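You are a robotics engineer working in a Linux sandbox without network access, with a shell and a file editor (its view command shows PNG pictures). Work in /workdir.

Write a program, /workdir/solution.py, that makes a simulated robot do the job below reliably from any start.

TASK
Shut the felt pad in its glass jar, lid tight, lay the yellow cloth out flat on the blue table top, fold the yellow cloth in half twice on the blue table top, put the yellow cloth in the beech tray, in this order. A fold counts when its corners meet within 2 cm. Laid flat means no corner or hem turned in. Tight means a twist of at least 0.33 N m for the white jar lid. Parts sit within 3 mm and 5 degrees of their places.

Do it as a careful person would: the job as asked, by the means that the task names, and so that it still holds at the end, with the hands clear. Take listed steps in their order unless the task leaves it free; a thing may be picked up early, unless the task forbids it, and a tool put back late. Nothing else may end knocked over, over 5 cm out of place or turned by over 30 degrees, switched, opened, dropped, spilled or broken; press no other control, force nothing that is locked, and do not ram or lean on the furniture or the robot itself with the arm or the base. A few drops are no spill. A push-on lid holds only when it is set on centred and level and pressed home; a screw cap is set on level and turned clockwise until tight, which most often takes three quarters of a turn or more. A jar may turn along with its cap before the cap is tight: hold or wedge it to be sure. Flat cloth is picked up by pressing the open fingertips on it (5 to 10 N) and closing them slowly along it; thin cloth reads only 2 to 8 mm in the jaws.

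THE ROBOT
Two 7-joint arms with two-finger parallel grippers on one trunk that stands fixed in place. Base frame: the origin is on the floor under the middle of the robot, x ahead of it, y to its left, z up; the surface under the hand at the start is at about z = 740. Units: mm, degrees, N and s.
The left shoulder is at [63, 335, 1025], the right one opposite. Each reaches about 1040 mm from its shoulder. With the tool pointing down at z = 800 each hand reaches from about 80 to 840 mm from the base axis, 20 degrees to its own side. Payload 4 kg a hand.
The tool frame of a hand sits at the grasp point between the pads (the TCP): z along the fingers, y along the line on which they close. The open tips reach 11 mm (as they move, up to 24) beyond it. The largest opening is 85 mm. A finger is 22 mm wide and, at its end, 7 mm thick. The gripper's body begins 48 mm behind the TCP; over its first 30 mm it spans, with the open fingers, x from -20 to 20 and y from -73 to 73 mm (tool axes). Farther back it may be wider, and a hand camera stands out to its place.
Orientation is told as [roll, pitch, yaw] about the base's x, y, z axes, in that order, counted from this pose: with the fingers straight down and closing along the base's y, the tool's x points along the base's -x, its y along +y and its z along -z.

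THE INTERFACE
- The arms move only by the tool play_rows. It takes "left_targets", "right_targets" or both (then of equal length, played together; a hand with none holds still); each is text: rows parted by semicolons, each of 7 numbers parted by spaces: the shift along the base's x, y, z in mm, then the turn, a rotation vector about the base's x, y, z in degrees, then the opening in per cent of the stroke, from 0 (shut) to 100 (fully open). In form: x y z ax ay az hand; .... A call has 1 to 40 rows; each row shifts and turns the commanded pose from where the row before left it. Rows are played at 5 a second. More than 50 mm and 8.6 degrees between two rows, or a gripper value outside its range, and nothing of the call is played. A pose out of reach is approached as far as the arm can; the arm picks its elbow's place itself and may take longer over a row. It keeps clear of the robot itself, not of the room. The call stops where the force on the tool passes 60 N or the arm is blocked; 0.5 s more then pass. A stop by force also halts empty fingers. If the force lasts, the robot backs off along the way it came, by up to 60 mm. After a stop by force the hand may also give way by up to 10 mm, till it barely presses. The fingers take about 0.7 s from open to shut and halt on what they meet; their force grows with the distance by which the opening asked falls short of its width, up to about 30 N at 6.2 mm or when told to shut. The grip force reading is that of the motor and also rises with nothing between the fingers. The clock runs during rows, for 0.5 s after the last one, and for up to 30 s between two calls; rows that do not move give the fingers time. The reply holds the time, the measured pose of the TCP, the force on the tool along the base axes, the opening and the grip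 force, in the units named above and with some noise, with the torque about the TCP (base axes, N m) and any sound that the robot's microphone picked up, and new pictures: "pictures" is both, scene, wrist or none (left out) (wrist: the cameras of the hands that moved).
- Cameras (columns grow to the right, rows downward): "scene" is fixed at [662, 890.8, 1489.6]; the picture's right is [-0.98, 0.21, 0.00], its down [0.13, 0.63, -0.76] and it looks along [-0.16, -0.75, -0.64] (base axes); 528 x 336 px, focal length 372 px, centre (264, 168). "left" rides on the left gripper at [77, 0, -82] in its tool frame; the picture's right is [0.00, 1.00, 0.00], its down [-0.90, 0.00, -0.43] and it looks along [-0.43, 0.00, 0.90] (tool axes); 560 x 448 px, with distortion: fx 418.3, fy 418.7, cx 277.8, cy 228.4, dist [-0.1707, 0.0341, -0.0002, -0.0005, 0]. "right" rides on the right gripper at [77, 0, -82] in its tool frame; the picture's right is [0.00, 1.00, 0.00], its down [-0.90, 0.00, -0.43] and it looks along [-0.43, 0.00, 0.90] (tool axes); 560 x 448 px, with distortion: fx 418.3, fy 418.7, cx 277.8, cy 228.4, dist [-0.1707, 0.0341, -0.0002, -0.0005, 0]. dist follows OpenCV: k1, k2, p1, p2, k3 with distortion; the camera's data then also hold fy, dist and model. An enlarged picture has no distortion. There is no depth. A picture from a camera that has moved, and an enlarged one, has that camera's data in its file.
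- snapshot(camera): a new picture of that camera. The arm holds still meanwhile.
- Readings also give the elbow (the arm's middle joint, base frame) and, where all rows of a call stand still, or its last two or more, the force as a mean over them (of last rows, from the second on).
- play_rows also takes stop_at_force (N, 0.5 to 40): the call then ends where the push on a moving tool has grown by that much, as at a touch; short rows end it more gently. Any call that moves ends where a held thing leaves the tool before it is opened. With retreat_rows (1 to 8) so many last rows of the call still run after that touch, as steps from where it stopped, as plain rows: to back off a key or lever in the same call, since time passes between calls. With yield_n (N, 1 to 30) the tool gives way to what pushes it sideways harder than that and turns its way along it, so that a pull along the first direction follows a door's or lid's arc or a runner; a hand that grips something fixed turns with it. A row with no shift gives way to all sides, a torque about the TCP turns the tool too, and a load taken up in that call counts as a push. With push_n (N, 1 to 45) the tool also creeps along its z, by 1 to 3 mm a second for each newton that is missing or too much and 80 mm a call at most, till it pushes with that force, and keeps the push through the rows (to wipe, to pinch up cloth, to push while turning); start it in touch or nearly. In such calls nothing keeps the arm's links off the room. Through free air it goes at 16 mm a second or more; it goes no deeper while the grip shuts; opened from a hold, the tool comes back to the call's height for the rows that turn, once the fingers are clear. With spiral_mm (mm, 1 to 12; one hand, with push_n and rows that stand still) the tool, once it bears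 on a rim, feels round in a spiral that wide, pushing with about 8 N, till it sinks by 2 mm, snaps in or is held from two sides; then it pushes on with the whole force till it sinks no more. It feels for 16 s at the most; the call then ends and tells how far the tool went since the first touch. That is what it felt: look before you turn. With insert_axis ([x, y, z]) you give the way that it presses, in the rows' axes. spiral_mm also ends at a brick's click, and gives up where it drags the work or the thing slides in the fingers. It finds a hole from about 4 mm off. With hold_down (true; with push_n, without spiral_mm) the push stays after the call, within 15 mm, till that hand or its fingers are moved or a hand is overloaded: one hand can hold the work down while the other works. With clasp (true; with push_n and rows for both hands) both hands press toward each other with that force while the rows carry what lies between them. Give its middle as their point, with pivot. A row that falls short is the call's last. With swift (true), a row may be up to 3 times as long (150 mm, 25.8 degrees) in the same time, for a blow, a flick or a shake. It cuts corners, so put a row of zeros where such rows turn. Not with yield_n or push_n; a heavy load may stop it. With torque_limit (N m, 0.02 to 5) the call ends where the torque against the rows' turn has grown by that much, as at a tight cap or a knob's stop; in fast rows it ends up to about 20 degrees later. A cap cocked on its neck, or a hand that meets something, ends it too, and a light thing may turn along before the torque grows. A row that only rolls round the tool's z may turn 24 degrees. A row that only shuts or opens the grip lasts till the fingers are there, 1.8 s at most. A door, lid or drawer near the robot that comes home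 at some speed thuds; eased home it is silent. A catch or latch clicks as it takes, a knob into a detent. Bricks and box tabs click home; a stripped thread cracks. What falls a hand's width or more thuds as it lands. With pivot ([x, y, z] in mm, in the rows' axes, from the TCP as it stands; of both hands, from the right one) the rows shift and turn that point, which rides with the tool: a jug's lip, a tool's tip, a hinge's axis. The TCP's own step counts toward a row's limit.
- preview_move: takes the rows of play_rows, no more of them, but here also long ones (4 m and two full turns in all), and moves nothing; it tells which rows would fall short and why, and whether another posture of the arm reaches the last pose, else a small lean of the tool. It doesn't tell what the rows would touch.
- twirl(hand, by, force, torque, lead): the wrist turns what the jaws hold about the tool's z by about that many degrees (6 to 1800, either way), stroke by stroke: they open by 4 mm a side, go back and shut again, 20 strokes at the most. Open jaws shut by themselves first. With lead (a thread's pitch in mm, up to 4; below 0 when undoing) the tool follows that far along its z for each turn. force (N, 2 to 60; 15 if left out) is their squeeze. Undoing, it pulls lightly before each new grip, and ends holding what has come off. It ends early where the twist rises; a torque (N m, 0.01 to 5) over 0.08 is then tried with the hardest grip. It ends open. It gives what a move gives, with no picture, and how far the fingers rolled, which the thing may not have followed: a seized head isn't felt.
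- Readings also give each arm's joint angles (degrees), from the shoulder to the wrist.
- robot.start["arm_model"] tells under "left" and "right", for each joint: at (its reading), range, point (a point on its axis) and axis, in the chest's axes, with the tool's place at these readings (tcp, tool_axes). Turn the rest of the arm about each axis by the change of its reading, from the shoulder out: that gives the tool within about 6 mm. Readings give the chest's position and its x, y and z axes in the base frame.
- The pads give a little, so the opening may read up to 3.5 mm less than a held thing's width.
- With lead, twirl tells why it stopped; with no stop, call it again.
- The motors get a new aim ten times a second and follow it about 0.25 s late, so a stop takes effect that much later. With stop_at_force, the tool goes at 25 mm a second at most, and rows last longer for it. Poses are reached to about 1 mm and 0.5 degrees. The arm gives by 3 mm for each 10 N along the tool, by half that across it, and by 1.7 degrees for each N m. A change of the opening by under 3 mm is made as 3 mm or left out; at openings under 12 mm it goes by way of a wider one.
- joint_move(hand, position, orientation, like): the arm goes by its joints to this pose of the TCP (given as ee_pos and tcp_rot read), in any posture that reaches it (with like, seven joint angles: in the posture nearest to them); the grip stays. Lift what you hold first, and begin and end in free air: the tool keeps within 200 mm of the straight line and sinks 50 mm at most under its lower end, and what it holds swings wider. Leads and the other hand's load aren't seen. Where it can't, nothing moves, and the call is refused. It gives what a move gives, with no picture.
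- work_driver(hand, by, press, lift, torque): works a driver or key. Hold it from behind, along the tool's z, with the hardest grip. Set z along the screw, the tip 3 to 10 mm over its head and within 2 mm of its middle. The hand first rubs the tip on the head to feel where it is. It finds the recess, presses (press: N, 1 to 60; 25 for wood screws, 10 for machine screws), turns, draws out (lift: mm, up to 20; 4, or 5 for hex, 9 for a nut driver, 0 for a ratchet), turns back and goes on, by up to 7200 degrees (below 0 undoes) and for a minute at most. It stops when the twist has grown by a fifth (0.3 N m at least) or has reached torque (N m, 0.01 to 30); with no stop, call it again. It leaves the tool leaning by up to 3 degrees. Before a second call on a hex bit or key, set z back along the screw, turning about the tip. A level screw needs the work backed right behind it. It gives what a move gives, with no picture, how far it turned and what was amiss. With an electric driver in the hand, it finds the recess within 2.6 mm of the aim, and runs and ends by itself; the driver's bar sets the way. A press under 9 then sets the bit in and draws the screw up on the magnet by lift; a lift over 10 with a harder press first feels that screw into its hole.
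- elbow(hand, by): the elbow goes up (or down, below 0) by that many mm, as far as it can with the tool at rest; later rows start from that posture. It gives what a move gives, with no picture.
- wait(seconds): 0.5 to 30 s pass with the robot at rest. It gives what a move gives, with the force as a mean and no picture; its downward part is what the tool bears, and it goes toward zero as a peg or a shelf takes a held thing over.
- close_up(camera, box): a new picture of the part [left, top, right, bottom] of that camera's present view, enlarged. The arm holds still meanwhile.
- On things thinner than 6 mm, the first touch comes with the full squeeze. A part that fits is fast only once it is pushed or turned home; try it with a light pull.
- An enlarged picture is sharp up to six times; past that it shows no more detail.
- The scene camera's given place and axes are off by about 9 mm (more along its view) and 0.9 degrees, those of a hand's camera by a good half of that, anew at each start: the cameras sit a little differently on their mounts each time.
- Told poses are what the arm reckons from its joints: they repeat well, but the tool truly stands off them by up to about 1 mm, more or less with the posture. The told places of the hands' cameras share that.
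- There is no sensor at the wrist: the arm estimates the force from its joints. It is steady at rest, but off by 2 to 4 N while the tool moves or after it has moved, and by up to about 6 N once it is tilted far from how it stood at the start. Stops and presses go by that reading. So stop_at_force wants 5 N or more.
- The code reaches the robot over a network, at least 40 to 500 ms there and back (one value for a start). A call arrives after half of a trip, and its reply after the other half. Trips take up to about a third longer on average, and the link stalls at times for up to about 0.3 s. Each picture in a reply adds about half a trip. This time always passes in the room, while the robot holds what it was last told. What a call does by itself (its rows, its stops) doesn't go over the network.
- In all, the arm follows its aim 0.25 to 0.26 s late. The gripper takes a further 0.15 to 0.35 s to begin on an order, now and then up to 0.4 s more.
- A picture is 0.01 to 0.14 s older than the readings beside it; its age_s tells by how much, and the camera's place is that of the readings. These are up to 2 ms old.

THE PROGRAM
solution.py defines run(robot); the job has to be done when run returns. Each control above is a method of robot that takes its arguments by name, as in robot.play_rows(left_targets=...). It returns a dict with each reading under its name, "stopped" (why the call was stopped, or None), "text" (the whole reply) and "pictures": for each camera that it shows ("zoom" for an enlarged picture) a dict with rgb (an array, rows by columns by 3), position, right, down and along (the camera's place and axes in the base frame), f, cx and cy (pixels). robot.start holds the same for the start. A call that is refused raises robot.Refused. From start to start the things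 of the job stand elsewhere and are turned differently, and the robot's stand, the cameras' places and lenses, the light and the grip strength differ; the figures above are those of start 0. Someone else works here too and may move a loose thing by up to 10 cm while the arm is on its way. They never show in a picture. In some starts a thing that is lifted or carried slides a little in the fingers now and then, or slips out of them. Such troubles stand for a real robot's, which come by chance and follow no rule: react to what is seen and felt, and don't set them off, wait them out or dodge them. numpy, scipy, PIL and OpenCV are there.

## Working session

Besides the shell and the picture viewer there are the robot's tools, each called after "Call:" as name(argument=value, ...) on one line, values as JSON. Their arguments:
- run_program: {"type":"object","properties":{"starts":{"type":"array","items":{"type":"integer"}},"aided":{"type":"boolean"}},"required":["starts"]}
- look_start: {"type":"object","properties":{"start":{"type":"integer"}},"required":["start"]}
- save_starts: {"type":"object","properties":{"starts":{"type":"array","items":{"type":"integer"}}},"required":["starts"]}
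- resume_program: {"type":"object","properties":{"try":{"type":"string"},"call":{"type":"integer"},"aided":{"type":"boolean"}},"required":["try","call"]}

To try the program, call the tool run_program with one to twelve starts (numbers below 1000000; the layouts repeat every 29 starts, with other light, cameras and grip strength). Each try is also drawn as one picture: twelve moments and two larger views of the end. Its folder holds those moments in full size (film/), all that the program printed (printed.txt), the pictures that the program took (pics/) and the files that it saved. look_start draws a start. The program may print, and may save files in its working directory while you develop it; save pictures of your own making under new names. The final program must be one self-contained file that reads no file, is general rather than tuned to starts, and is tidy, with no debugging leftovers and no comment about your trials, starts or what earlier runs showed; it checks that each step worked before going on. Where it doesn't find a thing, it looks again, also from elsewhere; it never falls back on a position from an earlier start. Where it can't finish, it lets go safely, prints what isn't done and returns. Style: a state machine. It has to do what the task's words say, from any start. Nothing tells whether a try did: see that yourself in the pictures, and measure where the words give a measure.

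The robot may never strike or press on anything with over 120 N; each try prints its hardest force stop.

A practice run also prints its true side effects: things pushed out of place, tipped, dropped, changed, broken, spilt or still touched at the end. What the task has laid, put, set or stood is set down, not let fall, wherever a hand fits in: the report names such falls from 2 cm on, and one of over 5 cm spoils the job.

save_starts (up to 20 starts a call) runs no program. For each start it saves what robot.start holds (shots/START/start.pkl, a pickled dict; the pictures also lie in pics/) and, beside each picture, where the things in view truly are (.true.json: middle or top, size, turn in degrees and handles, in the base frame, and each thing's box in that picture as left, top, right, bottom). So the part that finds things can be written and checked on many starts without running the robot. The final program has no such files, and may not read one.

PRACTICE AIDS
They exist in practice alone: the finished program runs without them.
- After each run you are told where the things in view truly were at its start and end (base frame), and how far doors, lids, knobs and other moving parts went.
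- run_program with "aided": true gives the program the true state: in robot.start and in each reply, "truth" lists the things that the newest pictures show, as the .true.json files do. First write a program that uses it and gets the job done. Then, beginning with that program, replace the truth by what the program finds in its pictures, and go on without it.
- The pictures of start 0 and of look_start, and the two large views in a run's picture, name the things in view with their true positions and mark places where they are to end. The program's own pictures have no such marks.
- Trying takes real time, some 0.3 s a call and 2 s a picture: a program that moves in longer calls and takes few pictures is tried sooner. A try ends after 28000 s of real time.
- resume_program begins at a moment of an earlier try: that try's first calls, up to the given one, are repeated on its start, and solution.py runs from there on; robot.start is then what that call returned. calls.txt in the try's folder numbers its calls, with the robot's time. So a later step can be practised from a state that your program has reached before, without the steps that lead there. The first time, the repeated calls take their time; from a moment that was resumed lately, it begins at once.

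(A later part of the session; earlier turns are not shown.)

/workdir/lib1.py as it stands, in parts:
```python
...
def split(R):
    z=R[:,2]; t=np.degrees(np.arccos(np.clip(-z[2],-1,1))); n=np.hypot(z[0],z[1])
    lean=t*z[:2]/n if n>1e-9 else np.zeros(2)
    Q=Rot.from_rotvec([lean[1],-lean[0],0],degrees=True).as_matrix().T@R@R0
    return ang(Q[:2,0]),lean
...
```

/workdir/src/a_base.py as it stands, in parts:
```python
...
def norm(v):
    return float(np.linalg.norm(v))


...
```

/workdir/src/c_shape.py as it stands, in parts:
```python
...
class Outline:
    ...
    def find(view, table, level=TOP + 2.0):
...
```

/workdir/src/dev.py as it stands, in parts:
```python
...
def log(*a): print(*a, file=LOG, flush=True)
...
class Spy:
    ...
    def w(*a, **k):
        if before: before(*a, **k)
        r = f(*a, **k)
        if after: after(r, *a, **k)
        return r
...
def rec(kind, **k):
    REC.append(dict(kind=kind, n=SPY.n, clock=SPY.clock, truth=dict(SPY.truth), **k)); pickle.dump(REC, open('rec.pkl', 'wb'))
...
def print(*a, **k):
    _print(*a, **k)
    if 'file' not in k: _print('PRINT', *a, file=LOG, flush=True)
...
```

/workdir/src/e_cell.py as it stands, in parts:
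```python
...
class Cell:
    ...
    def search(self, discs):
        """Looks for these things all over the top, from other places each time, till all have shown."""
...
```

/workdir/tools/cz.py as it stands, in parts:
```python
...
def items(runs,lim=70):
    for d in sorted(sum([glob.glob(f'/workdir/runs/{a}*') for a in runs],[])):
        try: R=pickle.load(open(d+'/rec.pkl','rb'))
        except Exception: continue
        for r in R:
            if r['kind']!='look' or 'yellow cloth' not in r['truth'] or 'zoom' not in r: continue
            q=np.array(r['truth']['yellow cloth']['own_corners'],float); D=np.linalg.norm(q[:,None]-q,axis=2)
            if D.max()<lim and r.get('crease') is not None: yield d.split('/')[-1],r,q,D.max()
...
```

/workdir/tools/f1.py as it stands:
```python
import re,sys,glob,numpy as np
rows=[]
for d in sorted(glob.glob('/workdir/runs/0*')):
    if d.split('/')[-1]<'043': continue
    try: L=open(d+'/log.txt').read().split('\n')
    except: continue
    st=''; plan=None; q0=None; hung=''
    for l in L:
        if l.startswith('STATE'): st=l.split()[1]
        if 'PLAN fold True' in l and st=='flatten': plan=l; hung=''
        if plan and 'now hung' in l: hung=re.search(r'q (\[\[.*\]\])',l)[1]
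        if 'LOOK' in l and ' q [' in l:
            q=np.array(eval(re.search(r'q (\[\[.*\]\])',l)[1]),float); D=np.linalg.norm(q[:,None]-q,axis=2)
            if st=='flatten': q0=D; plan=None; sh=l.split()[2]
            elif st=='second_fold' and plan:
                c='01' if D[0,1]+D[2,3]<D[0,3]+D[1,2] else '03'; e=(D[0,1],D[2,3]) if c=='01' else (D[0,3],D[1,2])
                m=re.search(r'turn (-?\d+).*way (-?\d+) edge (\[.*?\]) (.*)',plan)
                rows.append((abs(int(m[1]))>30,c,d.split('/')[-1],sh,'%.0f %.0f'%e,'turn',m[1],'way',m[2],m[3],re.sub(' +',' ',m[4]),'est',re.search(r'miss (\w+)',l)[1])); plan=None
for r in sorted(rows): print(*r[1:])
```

View /workdir/out/m.png

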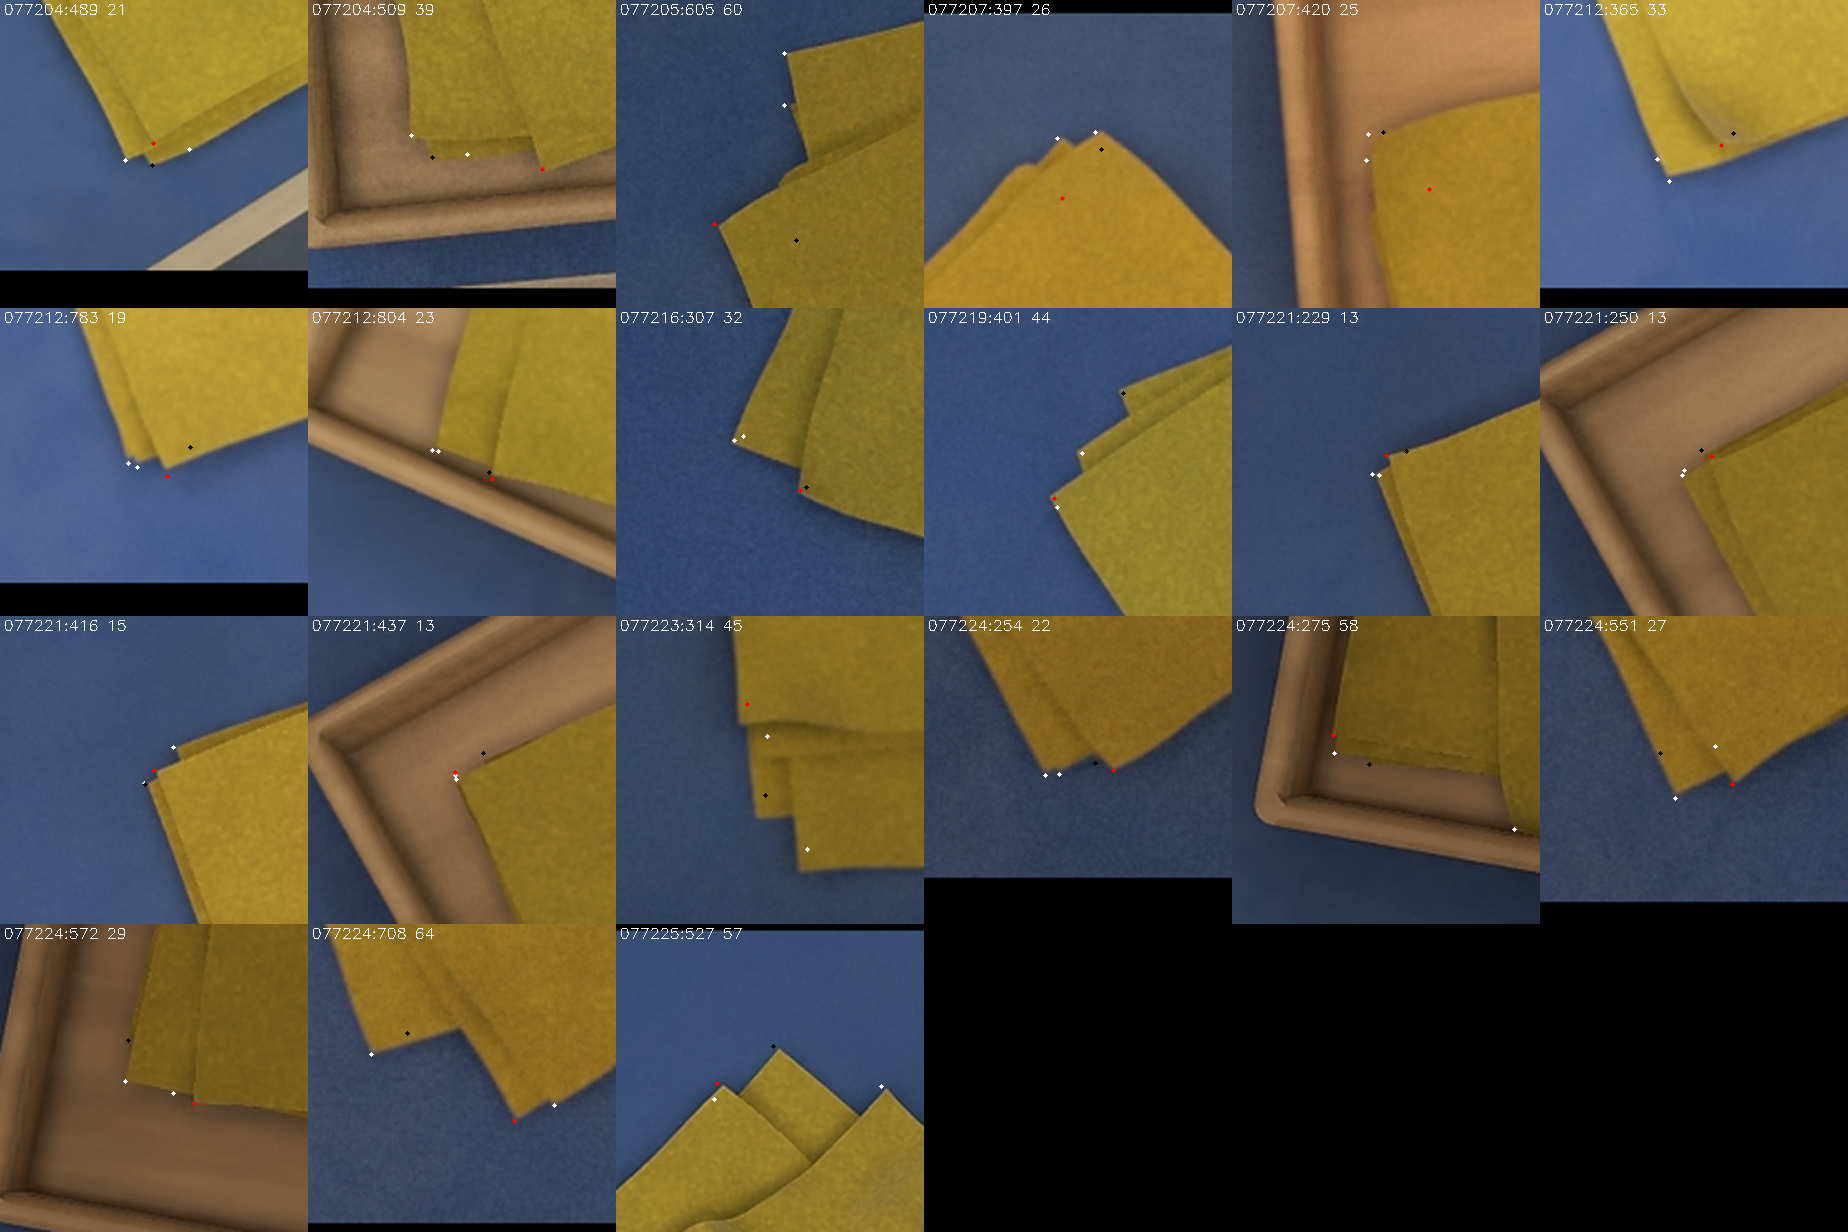

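```bash
cd /workdir; python tools/f1.py 077 2>&1 | tail -32 | cut -c1-220; grep -n "STATE lid" -A34 runs/077_start209/log.txt | cut -c1-260 | head -60
```

```text
03 074_start151 1.019 3 2 turn -4 way 90 [-132 -215] l[-305 16] cl-86 tilt0 r[28 40] cl-86 tilt0 est 0
03 074_start161 1.002 8 13 turn -5 way 0 [-154  -37] l[-164 182] cl5 tilt24 r[-133 -146] cl5 tilt40 est 14
03 076_start200 0.994 5 7 turn -0 way 90 [ -93 -222] l[-263 -4] cl90 tilt0 r[64 -4] cl90 tilt0 est 2
03 077_start204 0.994 5 3 turn 4 way 90 [ -76 -210] l[-293 17] cl86 tilt0 r[32 -7] cl86 tilt0 est 9
03 077_start205 1.000 10 6 turn -9 way 0 [-172  -40] l[ -44 -185] cl9 tilt32 r[-96 137] cl9 tilt32 est 10
03 077_start205 1.007 7 16 turn 2 way 0 [-171  -38] l[ -74 -184] cl-2 tilt24 r[-62 146] cl-2 tilt32 est 2
03 077_start212 0.985 12 4 turn 7 way 90 [ -89 -151] l[-270 41] cl83 tilt0 r[54 3] cl83 tilt0 est 12
03 077_start212 0.994 22 45 turn 0 way 0 [-174    0] l[-151 129] cl-0 tilt8 r[-151 -199] cl-0 tilt0 est 43
03 077_start216 0.991 15 6 turn 10 way 0 [-218  -37] l[-172 141] cl-10 tilt24 r[-231 -182] cl-10 tilt16 est 1
03 077_start221 0.980 4 3 turn -1 way -90 [-165    1] l[-340 -5] cl-89 tilt0 r[-14 0] cl-89 tilt0 est 3
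03 077_start221 0.999 3 3 turn -1 way -90 [-111  -22] l[-336 -8] cl-89 tilt0 r[-7 -1] cl-89 tilt0 est 0
03 077_start223 0.990 9 11 turn -3 way 0 [-167    0] l[-145 147] cl3 tilt0 r[-130 -183] cl3 tilt0 est 11
03 077_start224 0.979 6 4 turn -2 way 0 [-178    0] l[-142 159] cl2 tilt16 r[-132 -162] cl2 tilt0 est 5
03 077_start224 0.994 4 5 turn -1 way 90 [-136 -153] l[-291 -36] cl-89 tilt0 r[ 33 -31] cl-89 tilt0 est 8
03 077_start224 0.999 3 9 turn -7 way 90 [-138 -153] l[-285 -12] cl-83 tilt0 r[38 25] cl-83 tilt0 est 5
03 077_start224 1.014 6 5 turn -4 way 90 [-138 -153] l[-246 -31] cl-86 tilt0 r[84 -6] cl-86 tilt0 est 1
01 045_start82 0.998 23 9 turn 89 way 90 [-174 -209] l[-126 153] cl1 tilt8 r[-123 -199] cl1 tilt24 est 4
01 062_start98 0.994 15 17 turn -86 way 90 [-143 -212] l[-106 -197] cl176 tilt16 r[-84 153] cl176 tilt0 est 11
01 068_start127 1.007 13 20 turn -88 way 90 [-141 -211] l[-103 -199] cl178 tilt16 r[-88 153] cl178 tilt0 est 4
01 068_start132 1.006 33 13 turn 92 way 90 [-148 -209] l[-126 187] cl-2 tilt24 r[-141 -164] cl-2 tilt40 est 36
01 068_start140 1.003 17 31 turn 92 way 90 [-175 -209] l[-124 138] cl-2 tilt8 r[-134 -214] cl-2 tilt24 est 32
03 062_start102 1.010 21 35 turn 92 way 90 [ -97 -209] l[-144 139] cl-2 tilt16 r[-154 -194] cl-2 tilt32 est 7
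03 068_start120 1.000 16 2 turn -89 way 90 [-120 -205] l[-164 -170] cl-1 tilt8 r[-156 162] cl-1 tilt0 est 17
03 068_start120 1.006 39 29 turn -90 way 90 [-120 -205] l[-211 -212] cl-0 tilt0 r[-209 119] cl-0 tilt0 est 31
03 074_start145 1.003 46 27 turn 95 way 90 [-128 -214] l[-21 185] cl-5 tilt24 r[ -50 -144] cl-5 tilt24 est 18
03 077_start207 0.979 20 31 turn -55 way -68 [-141   39] l[-162 -139] cl-13 tilt16 r[-89 175] cl-13 tilt0 est 38
03 077_start207 1.012 25 8 turn -58 way -68 [-141   40] l[-151 -180] cl-10 tilt8 r[-95 145] cl-10 tilt0 est 12
03 077_start212 0.992 26 4 turn 85 way 90 [ -90 -210] l[-130 160] cl5 tilt0 r[-104 -166] cl5 tilt0 est 0
03 077_start213 0.994 11 13 turn 91 way -90 [-118  -24] l[-131 129] cl-0 tilt0 r[-134 -192] cl9 tilt40 est 16
03 077_start216 1.003 13 6 turn 85 way 90 [-172 -212] l[-190 166] cl5 tilt24 r[-163 -160] cl5 tilt16 est 4
03 077_start219 0.996 9 11 turn 82 way -90 [-149  -23] l[-181 173] cl8 tilt16 r[-135 -150] cl8 tilt32 est 13
03 077_start225 0.996 77 27 turn -57 way -67 [-204   26] l[-215 -161] cl-11 tilt32 r[-155 156] cl-11 tilt16 est 7
42:STATE lid n=40 t=95.4 real=110
43-[42] 98.5s 8r travel<take {'pictures': 'wrist'} |l [620.3 199.2 858.1] h-14 l[0 0] F[-0.2  0.8 -0.1] Mz0.03 gap 85.1/0
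44-  SPOT lid gone 4.2 err [-0.5  0.3]
45-[43] 100.6s 5r take<screw_lid_on {'pictures': 'wrist'} |l [614.6 200.1 781.7] h-14 l[0 0] F[0.9 0.4 0.4] Mz0.0 gap 79.4/0
46-  SPOT lid gone 0.4 err [-0.9  0.5]
47-[44] 102.5s 1r take<screw_lid_on {'stop_at_force': 8.0} |l [615.7 201.  763.2] h-14 l[0 0] F[ 0.9 -1.3  1.2] Mz0.03 gap 79.4/0
48-[45] 105.2s 7r take<screw_lid_on  |l [615.7 200.9 763.6] h-14 l[0 0] F[ 1.  -1.4  1.2] Mz0.04 gap 58.9/27
49-[46] 110.0s 20r carry<bring_over_jar {'pictures': 'wrist'} |l [489.7 120.7 778.3] h74 l[0 0] F[0.8 0.2 1.6] Mz0.01 gap 57.6/24
50-  DISC jar within 22.0 score 0.75 err [-0.4  0. ]
51-[47] 112.3s 7r bring_over_jar<screw_lid_on {'pictures': 'wrist'} |l [512.6 202.5 835.4] h74 l[0 0] F[ 1.5 -1.1  0.4] Mz0.05 gap 57.6/24
52-[48] 114.1s 3r screw_lid_on<lid {'stop_at_force': 6.0} |l [512.7 202.4 810.7] h74 l[0 0] F[-0.2  0.1  0.4] Mz0.09 gap 57.6/24
53-[49] 115.3s 2r screw_lid_on<lid  |l [512.4 200.6 842. ] h74 l[0 0] F[ 0.7 -0.2 -1. ] Mz0.03 gap 57.6/24
54-[50] 122.2s 30r carry<set_down  |l [ 455.3 -238.5  797.6] h-55 l[ 1 -2] F[ 0.6  0.7 30.1] Mz0.2 gap 57.3/23
55-[51] 123.2s 1r carry<set_down  |l [ 452.  -233.8  776.2] h-56 l[ 0 -1] F[ 4.6 -4.1 35. ] Mz0.36 gap 57.6/24
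56-PRINT lid: a hand fell short of its aim
57-[52] 124.4s 1r let_go<make_safe {'stop_at_force': 7.0} |l [ 451.8 -233.8  776.1] h-56 l[ 0 -1] F[-0.4 -0.3  2.1] Mz0.24 gap 57.9/25
58-      ! stopped in row 1 (left hand): the force on the tool changed by as much as was asked; the commanded pose now lies on the row's line, as far along as the tool got
59-[53] 127.0s 5r let_go<make_safe  |l [ 452.4 -233.5  775.2] h-56 l[ 0 -1] F[ 0.6 -1.4  1.1] Mz0.2 gap 80.3/0 |r [ 415.8 -500.5 1061.4] h-25 l[0 0] F[-1.6 -1.4  0.2] Mz-0.18 gap 85.1/0
60-[54] 129.0s 6r let_go<make_safe  |l [ 452.9 -233.4  931.1] h-56 l[ 0 -1] F[ 1.2 -0.9  0.8] Mz0.14 gap 80.3/0
61-STATE search n=54 t=129.0 real=151
62-[56] 134.4s 21r travel<look {'pictures': 'wrist'} |l [ 415.5  499.1 1060.1] h25 l[0 0] F[ 0.4 -0.6  0. ] Mz0.1 gap 85.1/0 |r [ 527.9 -383.1 1246.7] h-6 l[25 -3] F[-0.4 -2.2  0.8] Mz-0.03 gap 85.1/0
63-[58] 137.4s 9r travel<look {'pictures': 'wrist'} |r [ 533.5 -178.2 1247. ] h19 l[24  8] F[ 0.9 -1.1 -1. ] Mz-0.06 gap 85.1/0
64-[60] 141.1s 13r travel<look {'pictures': 'wrist'} |l [ 532.3  177.8 1246.9] h-18 l[23 -8] F[0.  0.  0.5] Mz-0.01 gap 85.1/0 |r [ 416.2 -500.  1059.6] h-25 l[0 0] F[ 0.5  0.1 -0.6] Mz-0.13 gap 85.1/0
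65-[62] 147.3s 13r travel<look {'pictures': 'wrist'} |l [ 416.1  500.6 1059.6] h25 l[0 0] F[ 0.8 -1.2  0.5] Mz0.02 gap 85.1/0 |r [ 394.7 -304.6 1194.2] h5 l[41  4] F[ 0.6 -3.2  0. ] Mz-0.01 gap 85.1/0
66-[64] 150.2s 8r travel<look {'pictures': 'wrist'} |r [ 422.4 -149.  1193.3] h27 l[36 19] F[ 0.7 -3.5  1.4] Mz0.05 gap 85.1/0
67-[66] 153.9s 13r travel<look {'pictures': 'wrist'} |l [ 396.9  283.4 1193.8] h-9 l[41 -6] F[-2.1  0.1  0.1] Mz0.24 gap 85.1/0 |r [ 416.2 -501.3 1060.2] h-25 l[0 0] F[-0.2 -0.4  0.9] Mz-0.18 gap 85.1/0
68-[68] 159.8s 11r travel<look {'pictures': 'wrist'} |l [ 417.1  500.2 1059.9] h25 l[0 0] F[-0.5 -0.5  0.3] Mz0.07 gap 85.1/0 |r [ 402.8 -430.3 1194.2] h-16 l[ 39 -11] F[ 0.9 -2.1  0.1] Mz-0.14 gap 85.1/0
69-[70] 162.7s 8r travel<look {'pictures': 'wrist'} |r [ 396.2 -286.7 1194.2] h8 l[41  6] F[ 1.  -2.4  0. ] Mz-0.16 gap 85.1/0
70-[72] 166.5s 13r travel<look {'pictures': 'wrist'} |l [ 423.3  143.8 1194.4] h-28 l[ 36 -19] F[-2.6  0.1 -0.3] Mz0.14 gap 85.1/0 |r [ 416.2 -499.5 1059.4] h-25 l[0 0] F[-0.3 -0.5  0.3] Mz-0.05 gap 85.1/0
71-  SEARCH False top [ 648.8 -139.9] -90.0 [501.1 231.2] tray (array([ 626.6, -442.6]), 13) [630.0, -442.0, 757.0] -77.0 {'lid': array([ 4.9, 12.7])}
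72-STATE free_things n=72 t=166.5 real=195
73-[74] 173.1s 15r travel<look {'pictures': 'wrist'} |l [ 416.   500.8 1059.6] h25 l[0 0] F[ 0.1 -1.4  1.6] Mz0.11 gap 85.1/0 |r [ 620.   -77.3 1245.4] h25 l[25 12] F[ 1.  -0.9  0.3] Mz-0.07 gap 85.1/0
74-  LOOK share 0.255 whole True flat False sides [214. 184. 183. 177.] miss None TRUE open 0.26 top 809.0 q [[690, -24, 741], [634, -136, 741], [815, -51, 742], [799, 54, 741]] sides [125, 199, 106, 134] diag 127,251
75-[75] Nones close_up _look<free_things {'camera': 'right', 'box': [183, 90, 371, 304]}
76-[77] 177.5s 13r retire<rehearse  |r [ 416.7 -499.9 1059.1] h-25 l[0 0] F[-0.9  0.6 -0.1] Mz-0.17 gap 85.1/0
```

```bash
cd /workdir; python tools/sum.py 077 | sed -E 's/<search.*<park [0-9]+>//; s/x{6,}/x+/g' | grep -A3 -E "start(204|216|221|224)" | cut -c1-2600
```

```text
(no output)
```

```bash
cd /workdir; cat > tools/f7.py <<'E'
# fold-1: true pinch offset from the middle, gaps, hang and landing offsets
import sys,glob,pickle,re,numpy as np
np.set_printoptions(precision=0,suppress=True)
for d in sorted(sum([glob.glob(f'/workdir/runs/{a}*') for a in sys.argv[1:]],[])):
    try: R=pickle.load(open(d+'/rec.pkl','rb'))
    except Exception: continue
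    L=open(d+'/log.txt').read()
    for k,r in enumerate(R):
        if r['kind']!='plan' or not r['fold'] or 'yellow cloth' not in r['truth']: continue
        P={s:h[0] for s,h in r['holds'].items()}
        if np.linalg.norm(P['left']-P['right'])<250: continue
        nx=next((x for x in R[k+1:] if x['kind']=='look'),None); pv=next((x for x in R[k::-1] if x['kind']=='look'),None)
        if not nx: continue
        q=np.array(pv['truth']['yellow cloth']['own_corners'],float); q2=np.array(nx['truth']['yellow cloth']['own_corners'],float)
        c,s=np.cos(np.radians(r['turn'])),np.sin(np.radians(r['turn'])); w=r['way']; w0=np.array([c*w[0]+s*w[1],-s*w[0]+c*w[1]])
        seg=L[L.find(f"[{r['n']}]"):]; seg=seg[seg.find('PLAN fold True'):]; m=re.search(r'now hung l ([\d.]+)/\d+ r ([\d.]+).*q (\[\[.*\]\])',seg[:9000])
        hung=np.array(eval(m[3]),float) if m else None; head=re.match(r'.*(turn -?\d+ way -?\d+).*tilt(\d+).*tilt(\d+)',seg)
        out=f"{d[-12:]} {head[1]} t{head[2]},{head[3]}"
        for side,p in P.items():
            two=np.argsort(np.linalg.norm(q[:,:2]-p,axis=1))[:2]; top,bot=sorted(two,key=lambda i:-(q[i,:2]@w0))
            a=(q[top,:2]-p)@w0; b=(p-q[bot,:2])@w0; e=q2[top,:2]-q2[bot,:2]
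            out+=f" | {side[0]} len {a+b:.0f} off {(b-a)/2:+.0f}"+(f" g{m[1 if side=='left' else 2]} hung {hung[top,2]-hung[bot,2]:+.0f}" if m else '')+f" land {e@w:+.0f},{e@np.array([-w[1],w[0]]):+.0f}"
        print(out)
E
python tools/f7.py 077 076 074 068 | sort -k5,5; sed -n '/def survey/,/def calibrate/p' src/e_cell.py
```

```text
    def survey(self, shift=0.0):
        """Looks over the whole top, and measures it and the tray. Returns the views."""
        views = []
        for part in (0.5, 0.0, -0.55):
            xy = self.top.point(part * self.top.half[0] + shift, 0.0)
            views.append(self.look(self.nearer(xy), at(xy, TOP), 620.0, slant=8.0 + abs(shift) / 8.0))
        views = list(filter(None, views))
        if len(views) < 2:
            raise Trouble("the top can't be looked over")
        edges = [view.ground(blob, TOP) for view in views for blob in blobs(ndimage.binary_opening(view.blue, iterations=2), 1500)]
        self.top = Table.around(np.vstack([edge for edge in edges if self.top.margin(edge.mean(0)) > 0.0]))
        self.tray = next(filter(None, (find_tray(view, self.top) for view in views)), self.tray)
        outlines = list(filter(None, (Outline.find(view, self.top) for view in views)))
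        self.outline = max(outlines, key=lambda outline: (outline.whole, outline.share), default=None)
        return views

    def search(self, discs):
        """Looks for these things all over the top, from other places each time, till all have shown."""
        for shift in (0.0, -110.0, 110.0):
            views = self.survey(shift)
            found = {disc: max((find_disc(view, disc, self.top, tray=self.tray) for view in views), key=lambda hit: hit[1])
                     for disc in discs}
            self.places = {disc: xy for disc, (xy, score) in found.items() if score > SHOWN[disc]}
            if len(self.places) == len(discs) and self.tray:
                return True
        return False

    def spot(self, disc, view):
        """Looks for the thing near its last place; notes and returns how far it has gone, or raises Trouble."""
        xy, score = find_disc(view, disc, self.top, self.places[disc]) if view else (None, 0.0)
        if score < SHOWN[disc]:
            raise Trouble(f"the {disc.name} does not show where it was")
        gone, self.places[disc] = norm(xy - self.places[disc]), xy
        return gone

    def calibrate(self, side, known):Traceback (most recent call last):
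  File "/workdir/tools/f7.py", line 18, in <module>
    out=f"{d[-12:]} {head[1]} t{head[2]},{head[3]}"
                     ~~~~^^^
TypeError: 'NoneType' object is not subscriptable
```

```bash
cd /workdir; python tools/sum.py 077 | sed -E 's/<search.*<park [0-9]+>//; s/x{6,}/x+/g' | grep -E "^(077_start)?(204|216|221|224)|start(204|216|221|224)" -A1| cut -c1-2600 | head -12; python tools/sum.py 077 | head -3 | cut -c1-300
```

```text
077 204 <search 17> <pad 66> <lid 99> !lid: the lid did not sit level on the jar! <search 151> <pad 162> <lid 162> <tighte 228> <park 361> <flatte 361> 0.25 [182S t37f w90] >324 0.56 [343S t-47W w-180] >363 0.93 PULL 0.96 nopull SW1 0.97 nopull [332S t91W w0] >333 0.91 PULL 0.94 nopull SW2 0.99 nopu
077 205 <search 16> <pad 69> <lid 95> <tighte 145> <park 309> <flatte 329> 0.26 [194S t17 w90] >297 0.68 [325S t-48W w-180] >343 0.87 PULL 0.90 nopull [342S t84W w90] >339 0.94x PULL 1.00F [FOLD 328 t-9 w0] <second 625> 0.51(est 10 true 6,10) [FOLD 162 t45 w-45] LOST !second_fold: the fingers caught
077 207 <search 17> <pad 96> <lid 126> <tighte 193>xxx <park 350> <flatte 373> 0.24 [130S t-16 w0] >254 0.52 [169 t-31f w0] 0.47 [116 t0 w90] 0.65 SLIDET 0.69 [336S t-6W w0] >350 0.73 SLIDET 0.77 PULL 0.86 PULL 0.86 [340S t-89W w90] >369 LOST 0.90 PULL 1.00 nopull SW2 1.01F SLIDET 1.01Fx [FOLD 331 tException ignored on flushing sys.stdout:
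BrokenPipeError: [Errno 32] Broken pipe
```

```bash
cd /workdir; sed -i 's/head=re.match(r/head=re.search(r/; s/^        out=f"{d\[-12:\]}/        if not head: continue\n&/' tools/f7.py; python tools/f7.py 077 076 074 068 | sort -k5,5 ; python tools/sum.py 077 | sed -E 's/<search.*<park [0-9]+>//; s/x{6,}/x+/g' | grep -E "^077 (204|216|221)" | cut -c1-1900
```

```text
077 204  <flatte 361> 0.25 [182S t37f w90] >324 0.56 [343S t-47W w-180] >363 0.93 PULL 0.96 nopull SW1 0.97 nopull [332S t91W w0] >333 0.91 PULL 0.94 nopull SW2 0.99 nopull [310S t-85W w90] >301 0.91 PULL 0.98 nopull [340S t-81W w90] >335 0.90 PULL 0.90 SW1 0.92 PULL 0.92 [342S t93W w0] >354 0.90 PULL 0.98 nopull SW1 1.00F SLIDET 0.99F [FOLD 327 t4 w90] <second 1004> 0.50(est 9 true 3,5) [FOLD 162 t1 w0] <stow 1055> 0.26(est 19 true max 21) [STOW right 2] <check 1095> 0.26(est 41 true max 39) <unfold 1099> [154 t-93 w90] <flatte 1148> 0.29 [122 t-5 w-180] !flatten: the fingers caught no cloth! 0.30 [123S t-32 w90] >135 0.36 [263 t-63f w90] 0.66 [318S t82W w0] >334 0.92 PULL 0.90 SW1 0.91 [335S t-85W w90] >333 0.88x PULL 0.88 [322S t94W w0] >327 0.89 PULL 0.90 [319S t-89W w90] >312
077 216  <flatte 296> 0.21 [178S t46 w90] >257 0.48 [276 t31f w90] 0.75 [349S t87W w0] >355 1.00 nopull SW2 0.99 [338S t-94W w90] !flatten: stopped in row 18 (left hand): the arm was blocked ! 0.99 [341S t-94W w90] >330 0.97 PULL 0.99F [FOLD 330 t10 w0] <second 649> 0.51(est 1 true 6,15) [FOLD 161 t45 w-45] <stow 713> 0.26(est 27 true max 32) <unfold 723> [151 t-43 w90] <flatte 771> 0.48 [318S t90W w90] >340 0.47 [307S t-0W w90] >310 0.33 [304S t1W w90] !flatten: the fingers caught no cloth! 0.35 [308S t-3W w90] >306 0.43 [0 t-88 w0] 0.29 [214 t-8f w90] 0.26 [245 t-13f w90] 0.56 [268S t91W w90] >301 0.80 nopull [318S t-91W w90]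 >315 0.74 PULL 0.81xxxx SLIDEFxxxx PULL 0.82 [280S t-77W w90] >259 0.78 nopull [297S t89W w90] >310 0.77 PULL 0.84 PULL 0.84 [322S t92W w0] >330 0.95 PULL 1.00F [FOLD 329 t85 w90] <second 1597> 0.50(est 4 true 6,13) [FOLD 160 t1 w0] <stow 1665> 0.34(est 194 true max 198) <unfold 1675>
077 221  <flatte 314> 0.28 [205S t64 w90] >338 0.47 [335S t-56W w-180] >357 0.95 PULL 0.98 nopull [FOLD 326 t-1 w-90] <second 528> 0.51(est 3 true 3,4) [FOLD 162 t-0 w0] <stow 608> 0.26(est 10 true max 13) [STOW right 25] <check 669> 0.26(est 3 true max 13) <unfold 673> [151 t-118 w90] <flatte 722> 0.62 [313S t89W w90] >324 0.80 PULL 0.84xxxx SLIDEFxxxx PULL 0.96xxxx PULL 0.98 nopull SW1 1.00F [FOLD 330 t-1 w-90] <second 965> 0.51(est 0 true 3,3) [FOLD 163 t0 w0] <stow 1051> 0.26(est 16 true max 15) [STOW right 25] <check 1108> 0.26(est 10 true max 13) <unfold 1112> [152 t-117 w90] <flatte 1160> 0.57xx SLIDEF [318S t88W w90] >322 0.80 nopull [329S t-88W w-180] >331 0.83 PULL 0.82 [328S t92W w90] >326 0.85x+ nopull [334S t-96W w-180] >332 0.82 PULL 0.85 PULL 0.85 [331S t87W w90] >339 0.79 nopull [305S t-92W w-180] >304
```

```bash
cd /workdir; python - <<'E'
s=open('tools/f7.py').read()
s=s.replace("""seg=L[L.find(f"[{r['n']}]"):]; seg=seg[seg.find('PLAN fold True'):];""","""seg=L.split('  PLAN ')[sum(x['kind']=='plan' for x in R[:k+1])];""")
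open('tools/f7.py','w').write(s)
E
python tools/f7.py 077 076 074 068 | sort -k5,5; grep -n "xxxx\|PREVIEW" runs/077_start221/log.txt | cut -c1-260 | sed -n 1,14p
```

```text
077_start225 turn -57 way -67 t32,16 | l len 368 off -1 g1.6 hung +0 land +44,-63 | r len 372 off +1 g2.4 hung +0 land +6,-27
077_start207 turn -55 way -68 t16,0 | l len 375 off -0 g2.5 hung -15 land -0,+31 | r len 361 off +3 g2.5 hung -3 land +2,+16
077_start207 turn -58 way -68 t8,0 | l len 372 off +1 g2.5 hung -11 land +13,+22 | r len 375 off +3 g2.5 hung -4 land +7,+4
074_start147 turn 1 way -90 t0,0 | l len 343 off +2 g1.9 hung -7 land +1,+4 | r len 354 off +1 g2.2 hung -11 land -4,+4
074_start148 turn 7 way -90 t0,0 | l len 375 off +1 g2.4 hung -8 land +2,+4 | r len 367 off +0 g2.4 hung -10 land +1,+2
076_start191 turn 8 way -90 t0,0 | l len 352 off -2 g2.4 hung -4 land +0,-2 | r len 347 off -0 g2.0 hung -10 land +1,+0
077_start213 turn 91 way -90 t0,40 | l len 374 off +1 g2.5 hung +3 land +4,-10 | r len 363 off +3 g2.5 hung -18 land -7,-11
077_start219 turn 82 way -90 t16,32 | l len 376 off +2 g2.3 hung +2 land +11,-1 | r len 364 off +3 g2.3 hung -10 land +8,-2
077_start221 turn -1 way -90 t0,0 | l len 363 off +2 g2.6 hung -6 land +0,+0 | r len 372 off -1 g2.6 hung -11 land -1,+2
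077_start221 turn -1 way -90 t0,0 | l len 369 off -0 g2.6 hung -8 land +1,+1 | r len 376 off +0 g2.6 hung -9 land +1,-2
074_start161 turn -5 way 0 t24,40 | l len 373 off -1 g2.1 hung +4 land +4,+6 | r len 373 off -2 g2.1 hung -40 land -11,+3
077_start205 turn -9 way 0 t32,32 | l len 371 off +1 g2.5 hung +4 land +4,-8 | r len 369 off +0 g2.5 hung -12 land -1,-6
077_start205 turn 2 way 0 t24,32 | l len 371 off -0 g2.5 hung -2 land -1,-8 | r len 360 off +6 g2.5 hung +2 land +2,+4
077_start212 turn 0 way 0 t8,0 | l len 364 off +0 g1.6 hung +33 land +40,+21 | r len 375 off -0 g2.4 hung -14 land -5,+21
077_start216 turn 10 way 0 t24,16 | l len 367 off -3 g2.5 hung -8 land +3,+10 | r len 370 off -0 g2.5 hung -5 land -1,+6
077_start223 turn -3 way 0 t0,0 | l len 364 off -5 g1.6 hung +0 land -1,-2 | r len 372 off -7 g0.7 hung -2 land +4,-7
077_start224 turn -2 way 0 t16,0 | l len 371 off +2 g1.7 hung -9 land +3,+5 | r len 368 off -3 g2.3 hung -8 land -3,+2
068_start119 turn -1 way 90 t0,0 | l len 371 off +0 land +82,-96 | r len 365 off +0 land +2,-3
068_start120 turn -89 way 90 t8,0 | l len 374 off -1 land +15,+5 | r len 371 off -1 land -1,+1
068_start120 turn -90 way 90 t0,0 | l len 368 off -2 land +28,+6 | r len 373 off +1 land +39,+2
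068_start122 turn 1 way 90 t0,0 | l len 368 off +1 land +2,-2 | r len 373 off -0 land +3,-11
068_start127 turn -88 way 90 t16,0 | l len 351 off +1 land +13,-1 | r len 343 off -2 land -10,-4
068_start132 turn 92 way 90 t24,40 | l len 351 off -1 land +1,-13 | r len 354 off -0 land +32,-7
068_start135 turn 0 way 90 t0,0 | l len 373 off +0 land +2,-0 | r len 374 off +2 land +1,-0
068_start136 turn 2 way 90 t0,0 | l len 374 off -2 land -0,+6 | r len 374 off -3 land -0,+1
068_start140 turn 92 way 90 t8,24 | l len 345 off -2 land -29,-11 | r len 356 off -1 land +11,-13
074_start145 turn 95 way 90 t24,24 | l len 369 off -3 g2.3 hung -7 land -4,-25 | r len 373 off -0 g2.3 hung +6 land +46,+1
074_start146 turn -8 way 90 t0,8 | l len 369 off -0 g2.4 hung +2 land -2,-2 | r len 373 off +1 g2.4 hung +7 land +6,-5
074_start150 turn -3 way 90 t0,0 | l len 374 off -3 g2.4 hung -2 land -4,+3 | r len 371 off -3 g2.4 hung +1 land +1,-3
074_start151 turn -4 way 90 t0,0 | l len 373 off -1 g2.2 hung -1 land -1,+2 | r len 376 off +0 g2.2 hung -1 land +0,-1
076_start193 turn 2 way 90 t0,0 | l len 352 off -2 g2.2 hung +2 land +2,+2 | r len 347 off +1 g2.2 hung +6 land +1,+4
076_start195 turn -2 way 90 t0,0 | l len 354 off -4 g2.4 hung +0 land +1,+7 | r len 354 off -5 g2.4 hung +2 land +0,+3
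076_start200 turn -0 way 90 t0,0 | l len 365 off +2 g2.3 hung +3 land +1,-3 | r len 366 off -1 g2.3 hung -3 land -1,-4
077_start204 turn 4 way 90 t0,0 | l len 370 off +3 g2.3 hung +5 land +3,+3 | r len 367 off -1 g2.3 hung -4 land -0,+1
077_start212 turn 7 way 90 t0,0 | l len 368 off +3 g2.4 hung +2 land +8,+6 | r len 372 off +1 g2.4 hung -2 land +1,+4
077_start212 turn 85 way 90 t0,0 | l len 365 off -1 g2.4 hung -10 land -3,+13 | r len 367 off +0 g2.4 hung -3 land -0,+4
077_start216 turn 85 way 90 t24,16 | l len 369 off -3 g2.2 hung -8 land +4,+10 | r len 369 off -1 g2.5 hung -8 land +6,+1
077_start224 turn -1 way 90 t0,0 | l len 371 off -0 g2.3 hung -2 land -1,+4 | r len 371 off -1 g2.3 hung +1 land +1,-3
077_start224 turn -4 way 90 t0,0 | l len 369 off +1 g2.3 hung +3 land +3,+5 | r len 373 off +0 g2.3 hung -1 land -1,+3
077_start224 turn -7 way 90 t0,0 | l len 374 off +2 g2.3 hung +1 land +3,+8 | r len 373 off -0 g2.3 hung +1 land +1,+3
357:[314] PREVIEW rehearse<touch left : row 7 (row 7: joint 4 at its end (1 is at the shoulder); short by 22.0 mm and 0.0 degrees)
360:[315] PREVIEW rehearse<touch left : row 6, 7 (row 6: joint 4 at its end (1 is at the shoulder); short by 24.0 mm and 0.0 degrees)
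363:[316] PREVIEW rehearse<touch right : row 6, 7 (row 6: joint 4 at its end (1 is at the shoulder); short by 25.0 mm and 0.0 degrees)
366:[317] PREVIEW rehearse<touch right : row 7, 8 (row 7: joint 4 at its end (1 is at the shoulder); short by 25.0 mm and 0.0 degrees)
370:[318] PREVIEW rehearse<pull left : row 6 (row 6: joint 4 at its end (1 is at the shoulder); short by 26.0 mm and 0.0 degrees)
373:[319] PREVIEW rehearse<pull right : row 6, 7 (row 6: joint 4 at its end (1 is at the shoulder); short by 30.0 mm and 0.0 degrees)
376:[320] PREVIEW rehearse<pull left : row 6, 7 (row 6: joint 4 at its end (1 is at the shoulder); short by 37.0 mm and 0.0 degrees)
379:[321] PREVIEW rehearse<pull left : row 6 (row 6: joint 4 at its end (1 is at the shoulder); short by 23.0 mm and 0.0 degrees)
397:[336] PREVIEW rehearse<pull left : row 6 (row 6: joint 4 at its end (1 is at the shoulder); short by 16.0 mm and 0.0 degrees)
400:[337] PREVIEW rehearse<pull left : row 6 (row 6: joint 4 at its end (1 is at the shoulder); short by 21.0 mm and 0.0 degrees)
403:[338] PREVIEW rehearse<pull left : row 6 (row 6: joint 4 at its end (1 is at the shoulder); short by 14.0 mm and 0.0 degrees)
406:[339] PREVIEW rehearse<pull left : row 6 (row 6: joint 4 at its end (1 is at the shoulder); short by 10.0 mm and 0.0 degrees)
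545:[460] PREVIEW rehearse<touch left : row 6, 7 (row 6: joint 4 at its end (1 is at the shoulder); short by 30.0 mm and 0.0 degrees)
548:[461] PREVIEW rehearse<touch left : row 7 (row 7: joint 4 at its end (1 is at the shoulder); short by 27.0 mm and 0.0 degrees)
```

```bash
cd /workdir; cat > tools/f8.py <<'E'
import sys,glob,pickle,re,numpy as np
for d in sorted(sum([glob.glob(f'/workdir/runs/{a}*') for a in sys.argv[1:]],[])):
    try: R=pickle.load(open(d+'/rec.pkl','rb'))
    except Exception: continue
    L=open(d+'/log.txt').read()
    for k,r in enumerate(R):
        if r['kind']!='plan' or not r['fold'] or 'yellow cloth' not in r['truth']: continue
        P={s:h[0] for s,h in r['holds'].items()}; span=np.linalg.norm(P['left']-P['right'])
        if span<250: continue
        nx=next((x for x in R[k+1:] if x['kind']=='look'),None); pv=next((x for x in R[k::-1] if x['kind']=='look'),None)
        if not nx: continue
        q=np.array(pv['truth']['yellow cloth']['own_corners'],float); q2=np.array(nx['truth']['yellow cloth']['own_corners'],float)
        c,s=np.cos(np.radians(r['turn'])),np.sin(np.radians(r['turn'])); w=r['way']; w0=np.array([c*w[0]+s*w[1],-s*w[0]+c*w[1]])
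        seg=L.split('  PLAN ')[sum(x['kind']=='plan' for x in R[:k+1])]; m=re.search(r'now hung l ([\d.]+)/\d+ r ([\d.]+).*q (\[\[.*\]\])',seg[:9000])
        if not m: continue
        hung=np.array(eval(m[3]),float); head=re.search(r'(turn -?\d+ way -?\d+).*tilt(\d+).*tilt(\d+)',seg)
        o=np.argsort(-(q[:,:2]@w0)); top,bot=o[:2],o[2:]; n=lambda Q,i:np.linalg.norm(Q[i[0]]-Q[i[1]])
        e=max(np.linalg.norm(q2[t]-q2[b]) if np.linalg.norm(q[t]-q[b])<430 else 0 for t in top for b in bot)
        leans=[re.findall(r'l\[ *(-?\d+) +(-?\d+)\] F\[ *(\S+) +(\S+)',l) for l in seg.split('\n') if 'follow<lay_down' in l][:4]
        print(f"{d[-12:]} {head[1]} t{head[2]},{head[3]} span {span:.0f} flat {n(q,top):.0f},{n(q,bot):.0f} hung {n(hung,top):.0f},{n(hung,bot):.0f} land {n(q2,top):.0f},{n(q2,bot):.0f} err {e:.0f} leans",' '.join('/'.join(f'{x[0]},{x[1]}' for x in l) for l in leans[1:]))
E
python tools/f8.py 077 076 074 | sort -k5,5
```

```text
077_start225 turn -57 way -67 t32,16 span 323 flat 342,348 hung 347,347 land 354,318 err 77 leans 41,-56/11,-4 44,-19/44,-19 45,-19/40,-30
077_start207 turn -55 way -68 t16,0 span 323 flat 339,342 hung 346,346 land 334,349 err 31 leans 51,-34/22,-9 45,-19/22,-10 44,-18/42,8
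077_start207 turn -58 way -68 t8,0 span 331 flat 346,351 hung 337,348 land 332,349 err 25 leans 50,-34/22,-9 44,-19/22,-9 45,-19/42,8
074_start147 turn 1 way -90 t0,0 span 351 flat 372,374 hung 369,375 land 377,377 err 9 leans 36,0/36,0 48,0/48,0 48,0/48,0
074_start148 turn 7 way -90 t0,0 span 331 flat 354,352 hung 354,355 land 354,356 err 5 leans 36,0/36,1 48,0/48,0 48,0/48,0
076_start191 turn 8 way -90 t0,0 span 349 flat 375,368 hung 373,373 land 374,372 err 3 leans 24,0/36,0 24,0/48,0 36,-24/48,0
077_start213 turn 91 way -90 t0,40 span 322 flat 342,353 hung 351,352 land 351,353 err 13 leans 0,0/35,49 0,0/28,39 51,0/28,39
077_start219 turn 82 way -90 t16,32 span 327 flat 348,347 hung 350,352 land 353,354 err 11 leans 0,0/34,51 0,0/34,34 51,0/34,34
077_start221 turn -1 way -90 t0,0 span 326 flat 348,343 hung 351,346 land 354,352 err 4 leans 36,0/48,0 36,0/48,0 48,12/48,0
077_start221 turn -1 way -90 t0,0 span 330 flat 351,354 hung 348,354 land 354,357 err 3 leans 24,0/36,0 36,0/48,0 48,12/48,0
074_start161 turn -5 way 0 t24,40 span 331 flat 355,348 hung 352,346 land 356,353 err 13 leans 9,8/-8,59 -17,51/-26,43 -9,42/-26,42
077_start205 turn -9 way 0 t32,32 span 328 flat 348,349 hung 354,349 land 356,354 err 10 leans 0,0/48,36 35,48/36,48 24,36/36,36
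077_start205 turn 2 way 0 t24,32 span 331 flat 346,339 hung 351,345 land 358,346 err 16 leans 0,12/48,36 36,48/36,48 24,36/36,36
077_start212 turn 0 way 0 t8,0 span 329 flat 347,355 hung 350,347 land 356,356 err 45 leans 24,0/0,24 24,24/0,48 36,36/0,48
077_start216 turn 10 way 0 t24,16 span 330 flat 348,347 hung 356,352 land 358,354 err 15 leans 24,0/0,24 24,0/0,48 48,24/12,48
077_start223 turn -3 way 0 t0,0 span 331 flat 349,352 hung 350,348 land 355,352 err 11 leans 12,-24/0,12 15,6/0,21 24,24/0,48
077_start224 turn -2 way 0 t16,0 span 322 flat 336,350 hung 353,348 land 356,353 err 6 leans 24,0/0,24 24,24/0,48 36,36/0,48
074_start145 turn 95 way 90 t24,24 span 331 flat 351,346 hung 351,345 land 327,351 err 46 leans 0,0/0,0 -36,0/-36,24 -36,0/-36,24
074_start146 turn -8 way 90 t0,8 span 329 flat 354,348 hung 353,346 land 356,353 err 8 leans 0,0/0,0 -24,0/-24,0 -24,0/-24,0
074_start150 turn -3 way 90 t0,0 span 327 flat 346,352 hung 345,348 land 356,350 err 7 leans 0,0/0,0 -36,0/-24,0 -36,1/-36,12
074_start151 turn -4 way 90 t0,0 span 335 flat 356,355 hung 356,355 land 357,354 err 3 leans 0,0/0,0 -24,0/-24,0 -24,0/-24,0
076_start193 turn 2 way 90 t0,0 span 348 flat 360,371 hung 373,373 land 373,375 err 5 leans 0,0/0,0 -36,0/-36,0 -24,0/-24,0
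076_start195 turn -2 way 90 t0,0 span 347 flat 369,370 hung 374,374 land 378,374 err 7 leans 0,0/0,0 -36,0/-36,0 -24,0/-24,0
076_start200 turn -0 way 90 t0,0 span 328 flat 347,351 hung 352,347 land 356,355 err 7 leans 0,0/0,0 -24,0/-24,0 -24,0/-24,0
077_start204 turn 4 way 90 t0,0 span 327 flat 345,352 hung 345,344 land 355,353 err 5 leans 0,0/0,0 -24,0/-24,0 -24,0/-24,0
077_start212 turn 7 way 90 t0,0 span 327 flat 342,352 hung 349,349 land 356,354 err 12 leans 0,0/0,0 -36,0/-24,0 -24,0/-24,0
077_start212 turn 85 way 90 t0,0 span 328 flat 346,345 hung 353,335 land 356,348 err 26 leans 0,0/0,0 -48,0/-36,0 -36,0/-36,0
077_start216 turn 85 way 90 t24,16 span 329 flat 345,345 hung 348,342 land 353,344 err 13 leans 0,0/0,0 -24,0/-24,12 -24,0/-24,12
077_start224 turn -1 way 90 t0,0 span 325 flat 347,345 hung 354,346 land 357,350 err 5 leans 0,0/0,0 -36,0/-36,0 -24,0/-24,0
077_start224 turn -4 way 90 t0,0 span 332 flat 352,351 hung 352,350 land 355,353 err 6 leans 0,0/0,0 -36,0/-36,0 -24,0/-24,0
077_start224 turn -7 way 90 t0,0 span 326 flat 344,349 hung 353,351 land 357,352 err 9 leans 0,0/0,0 -36,0/-36,0 -24,0/-24,0
```

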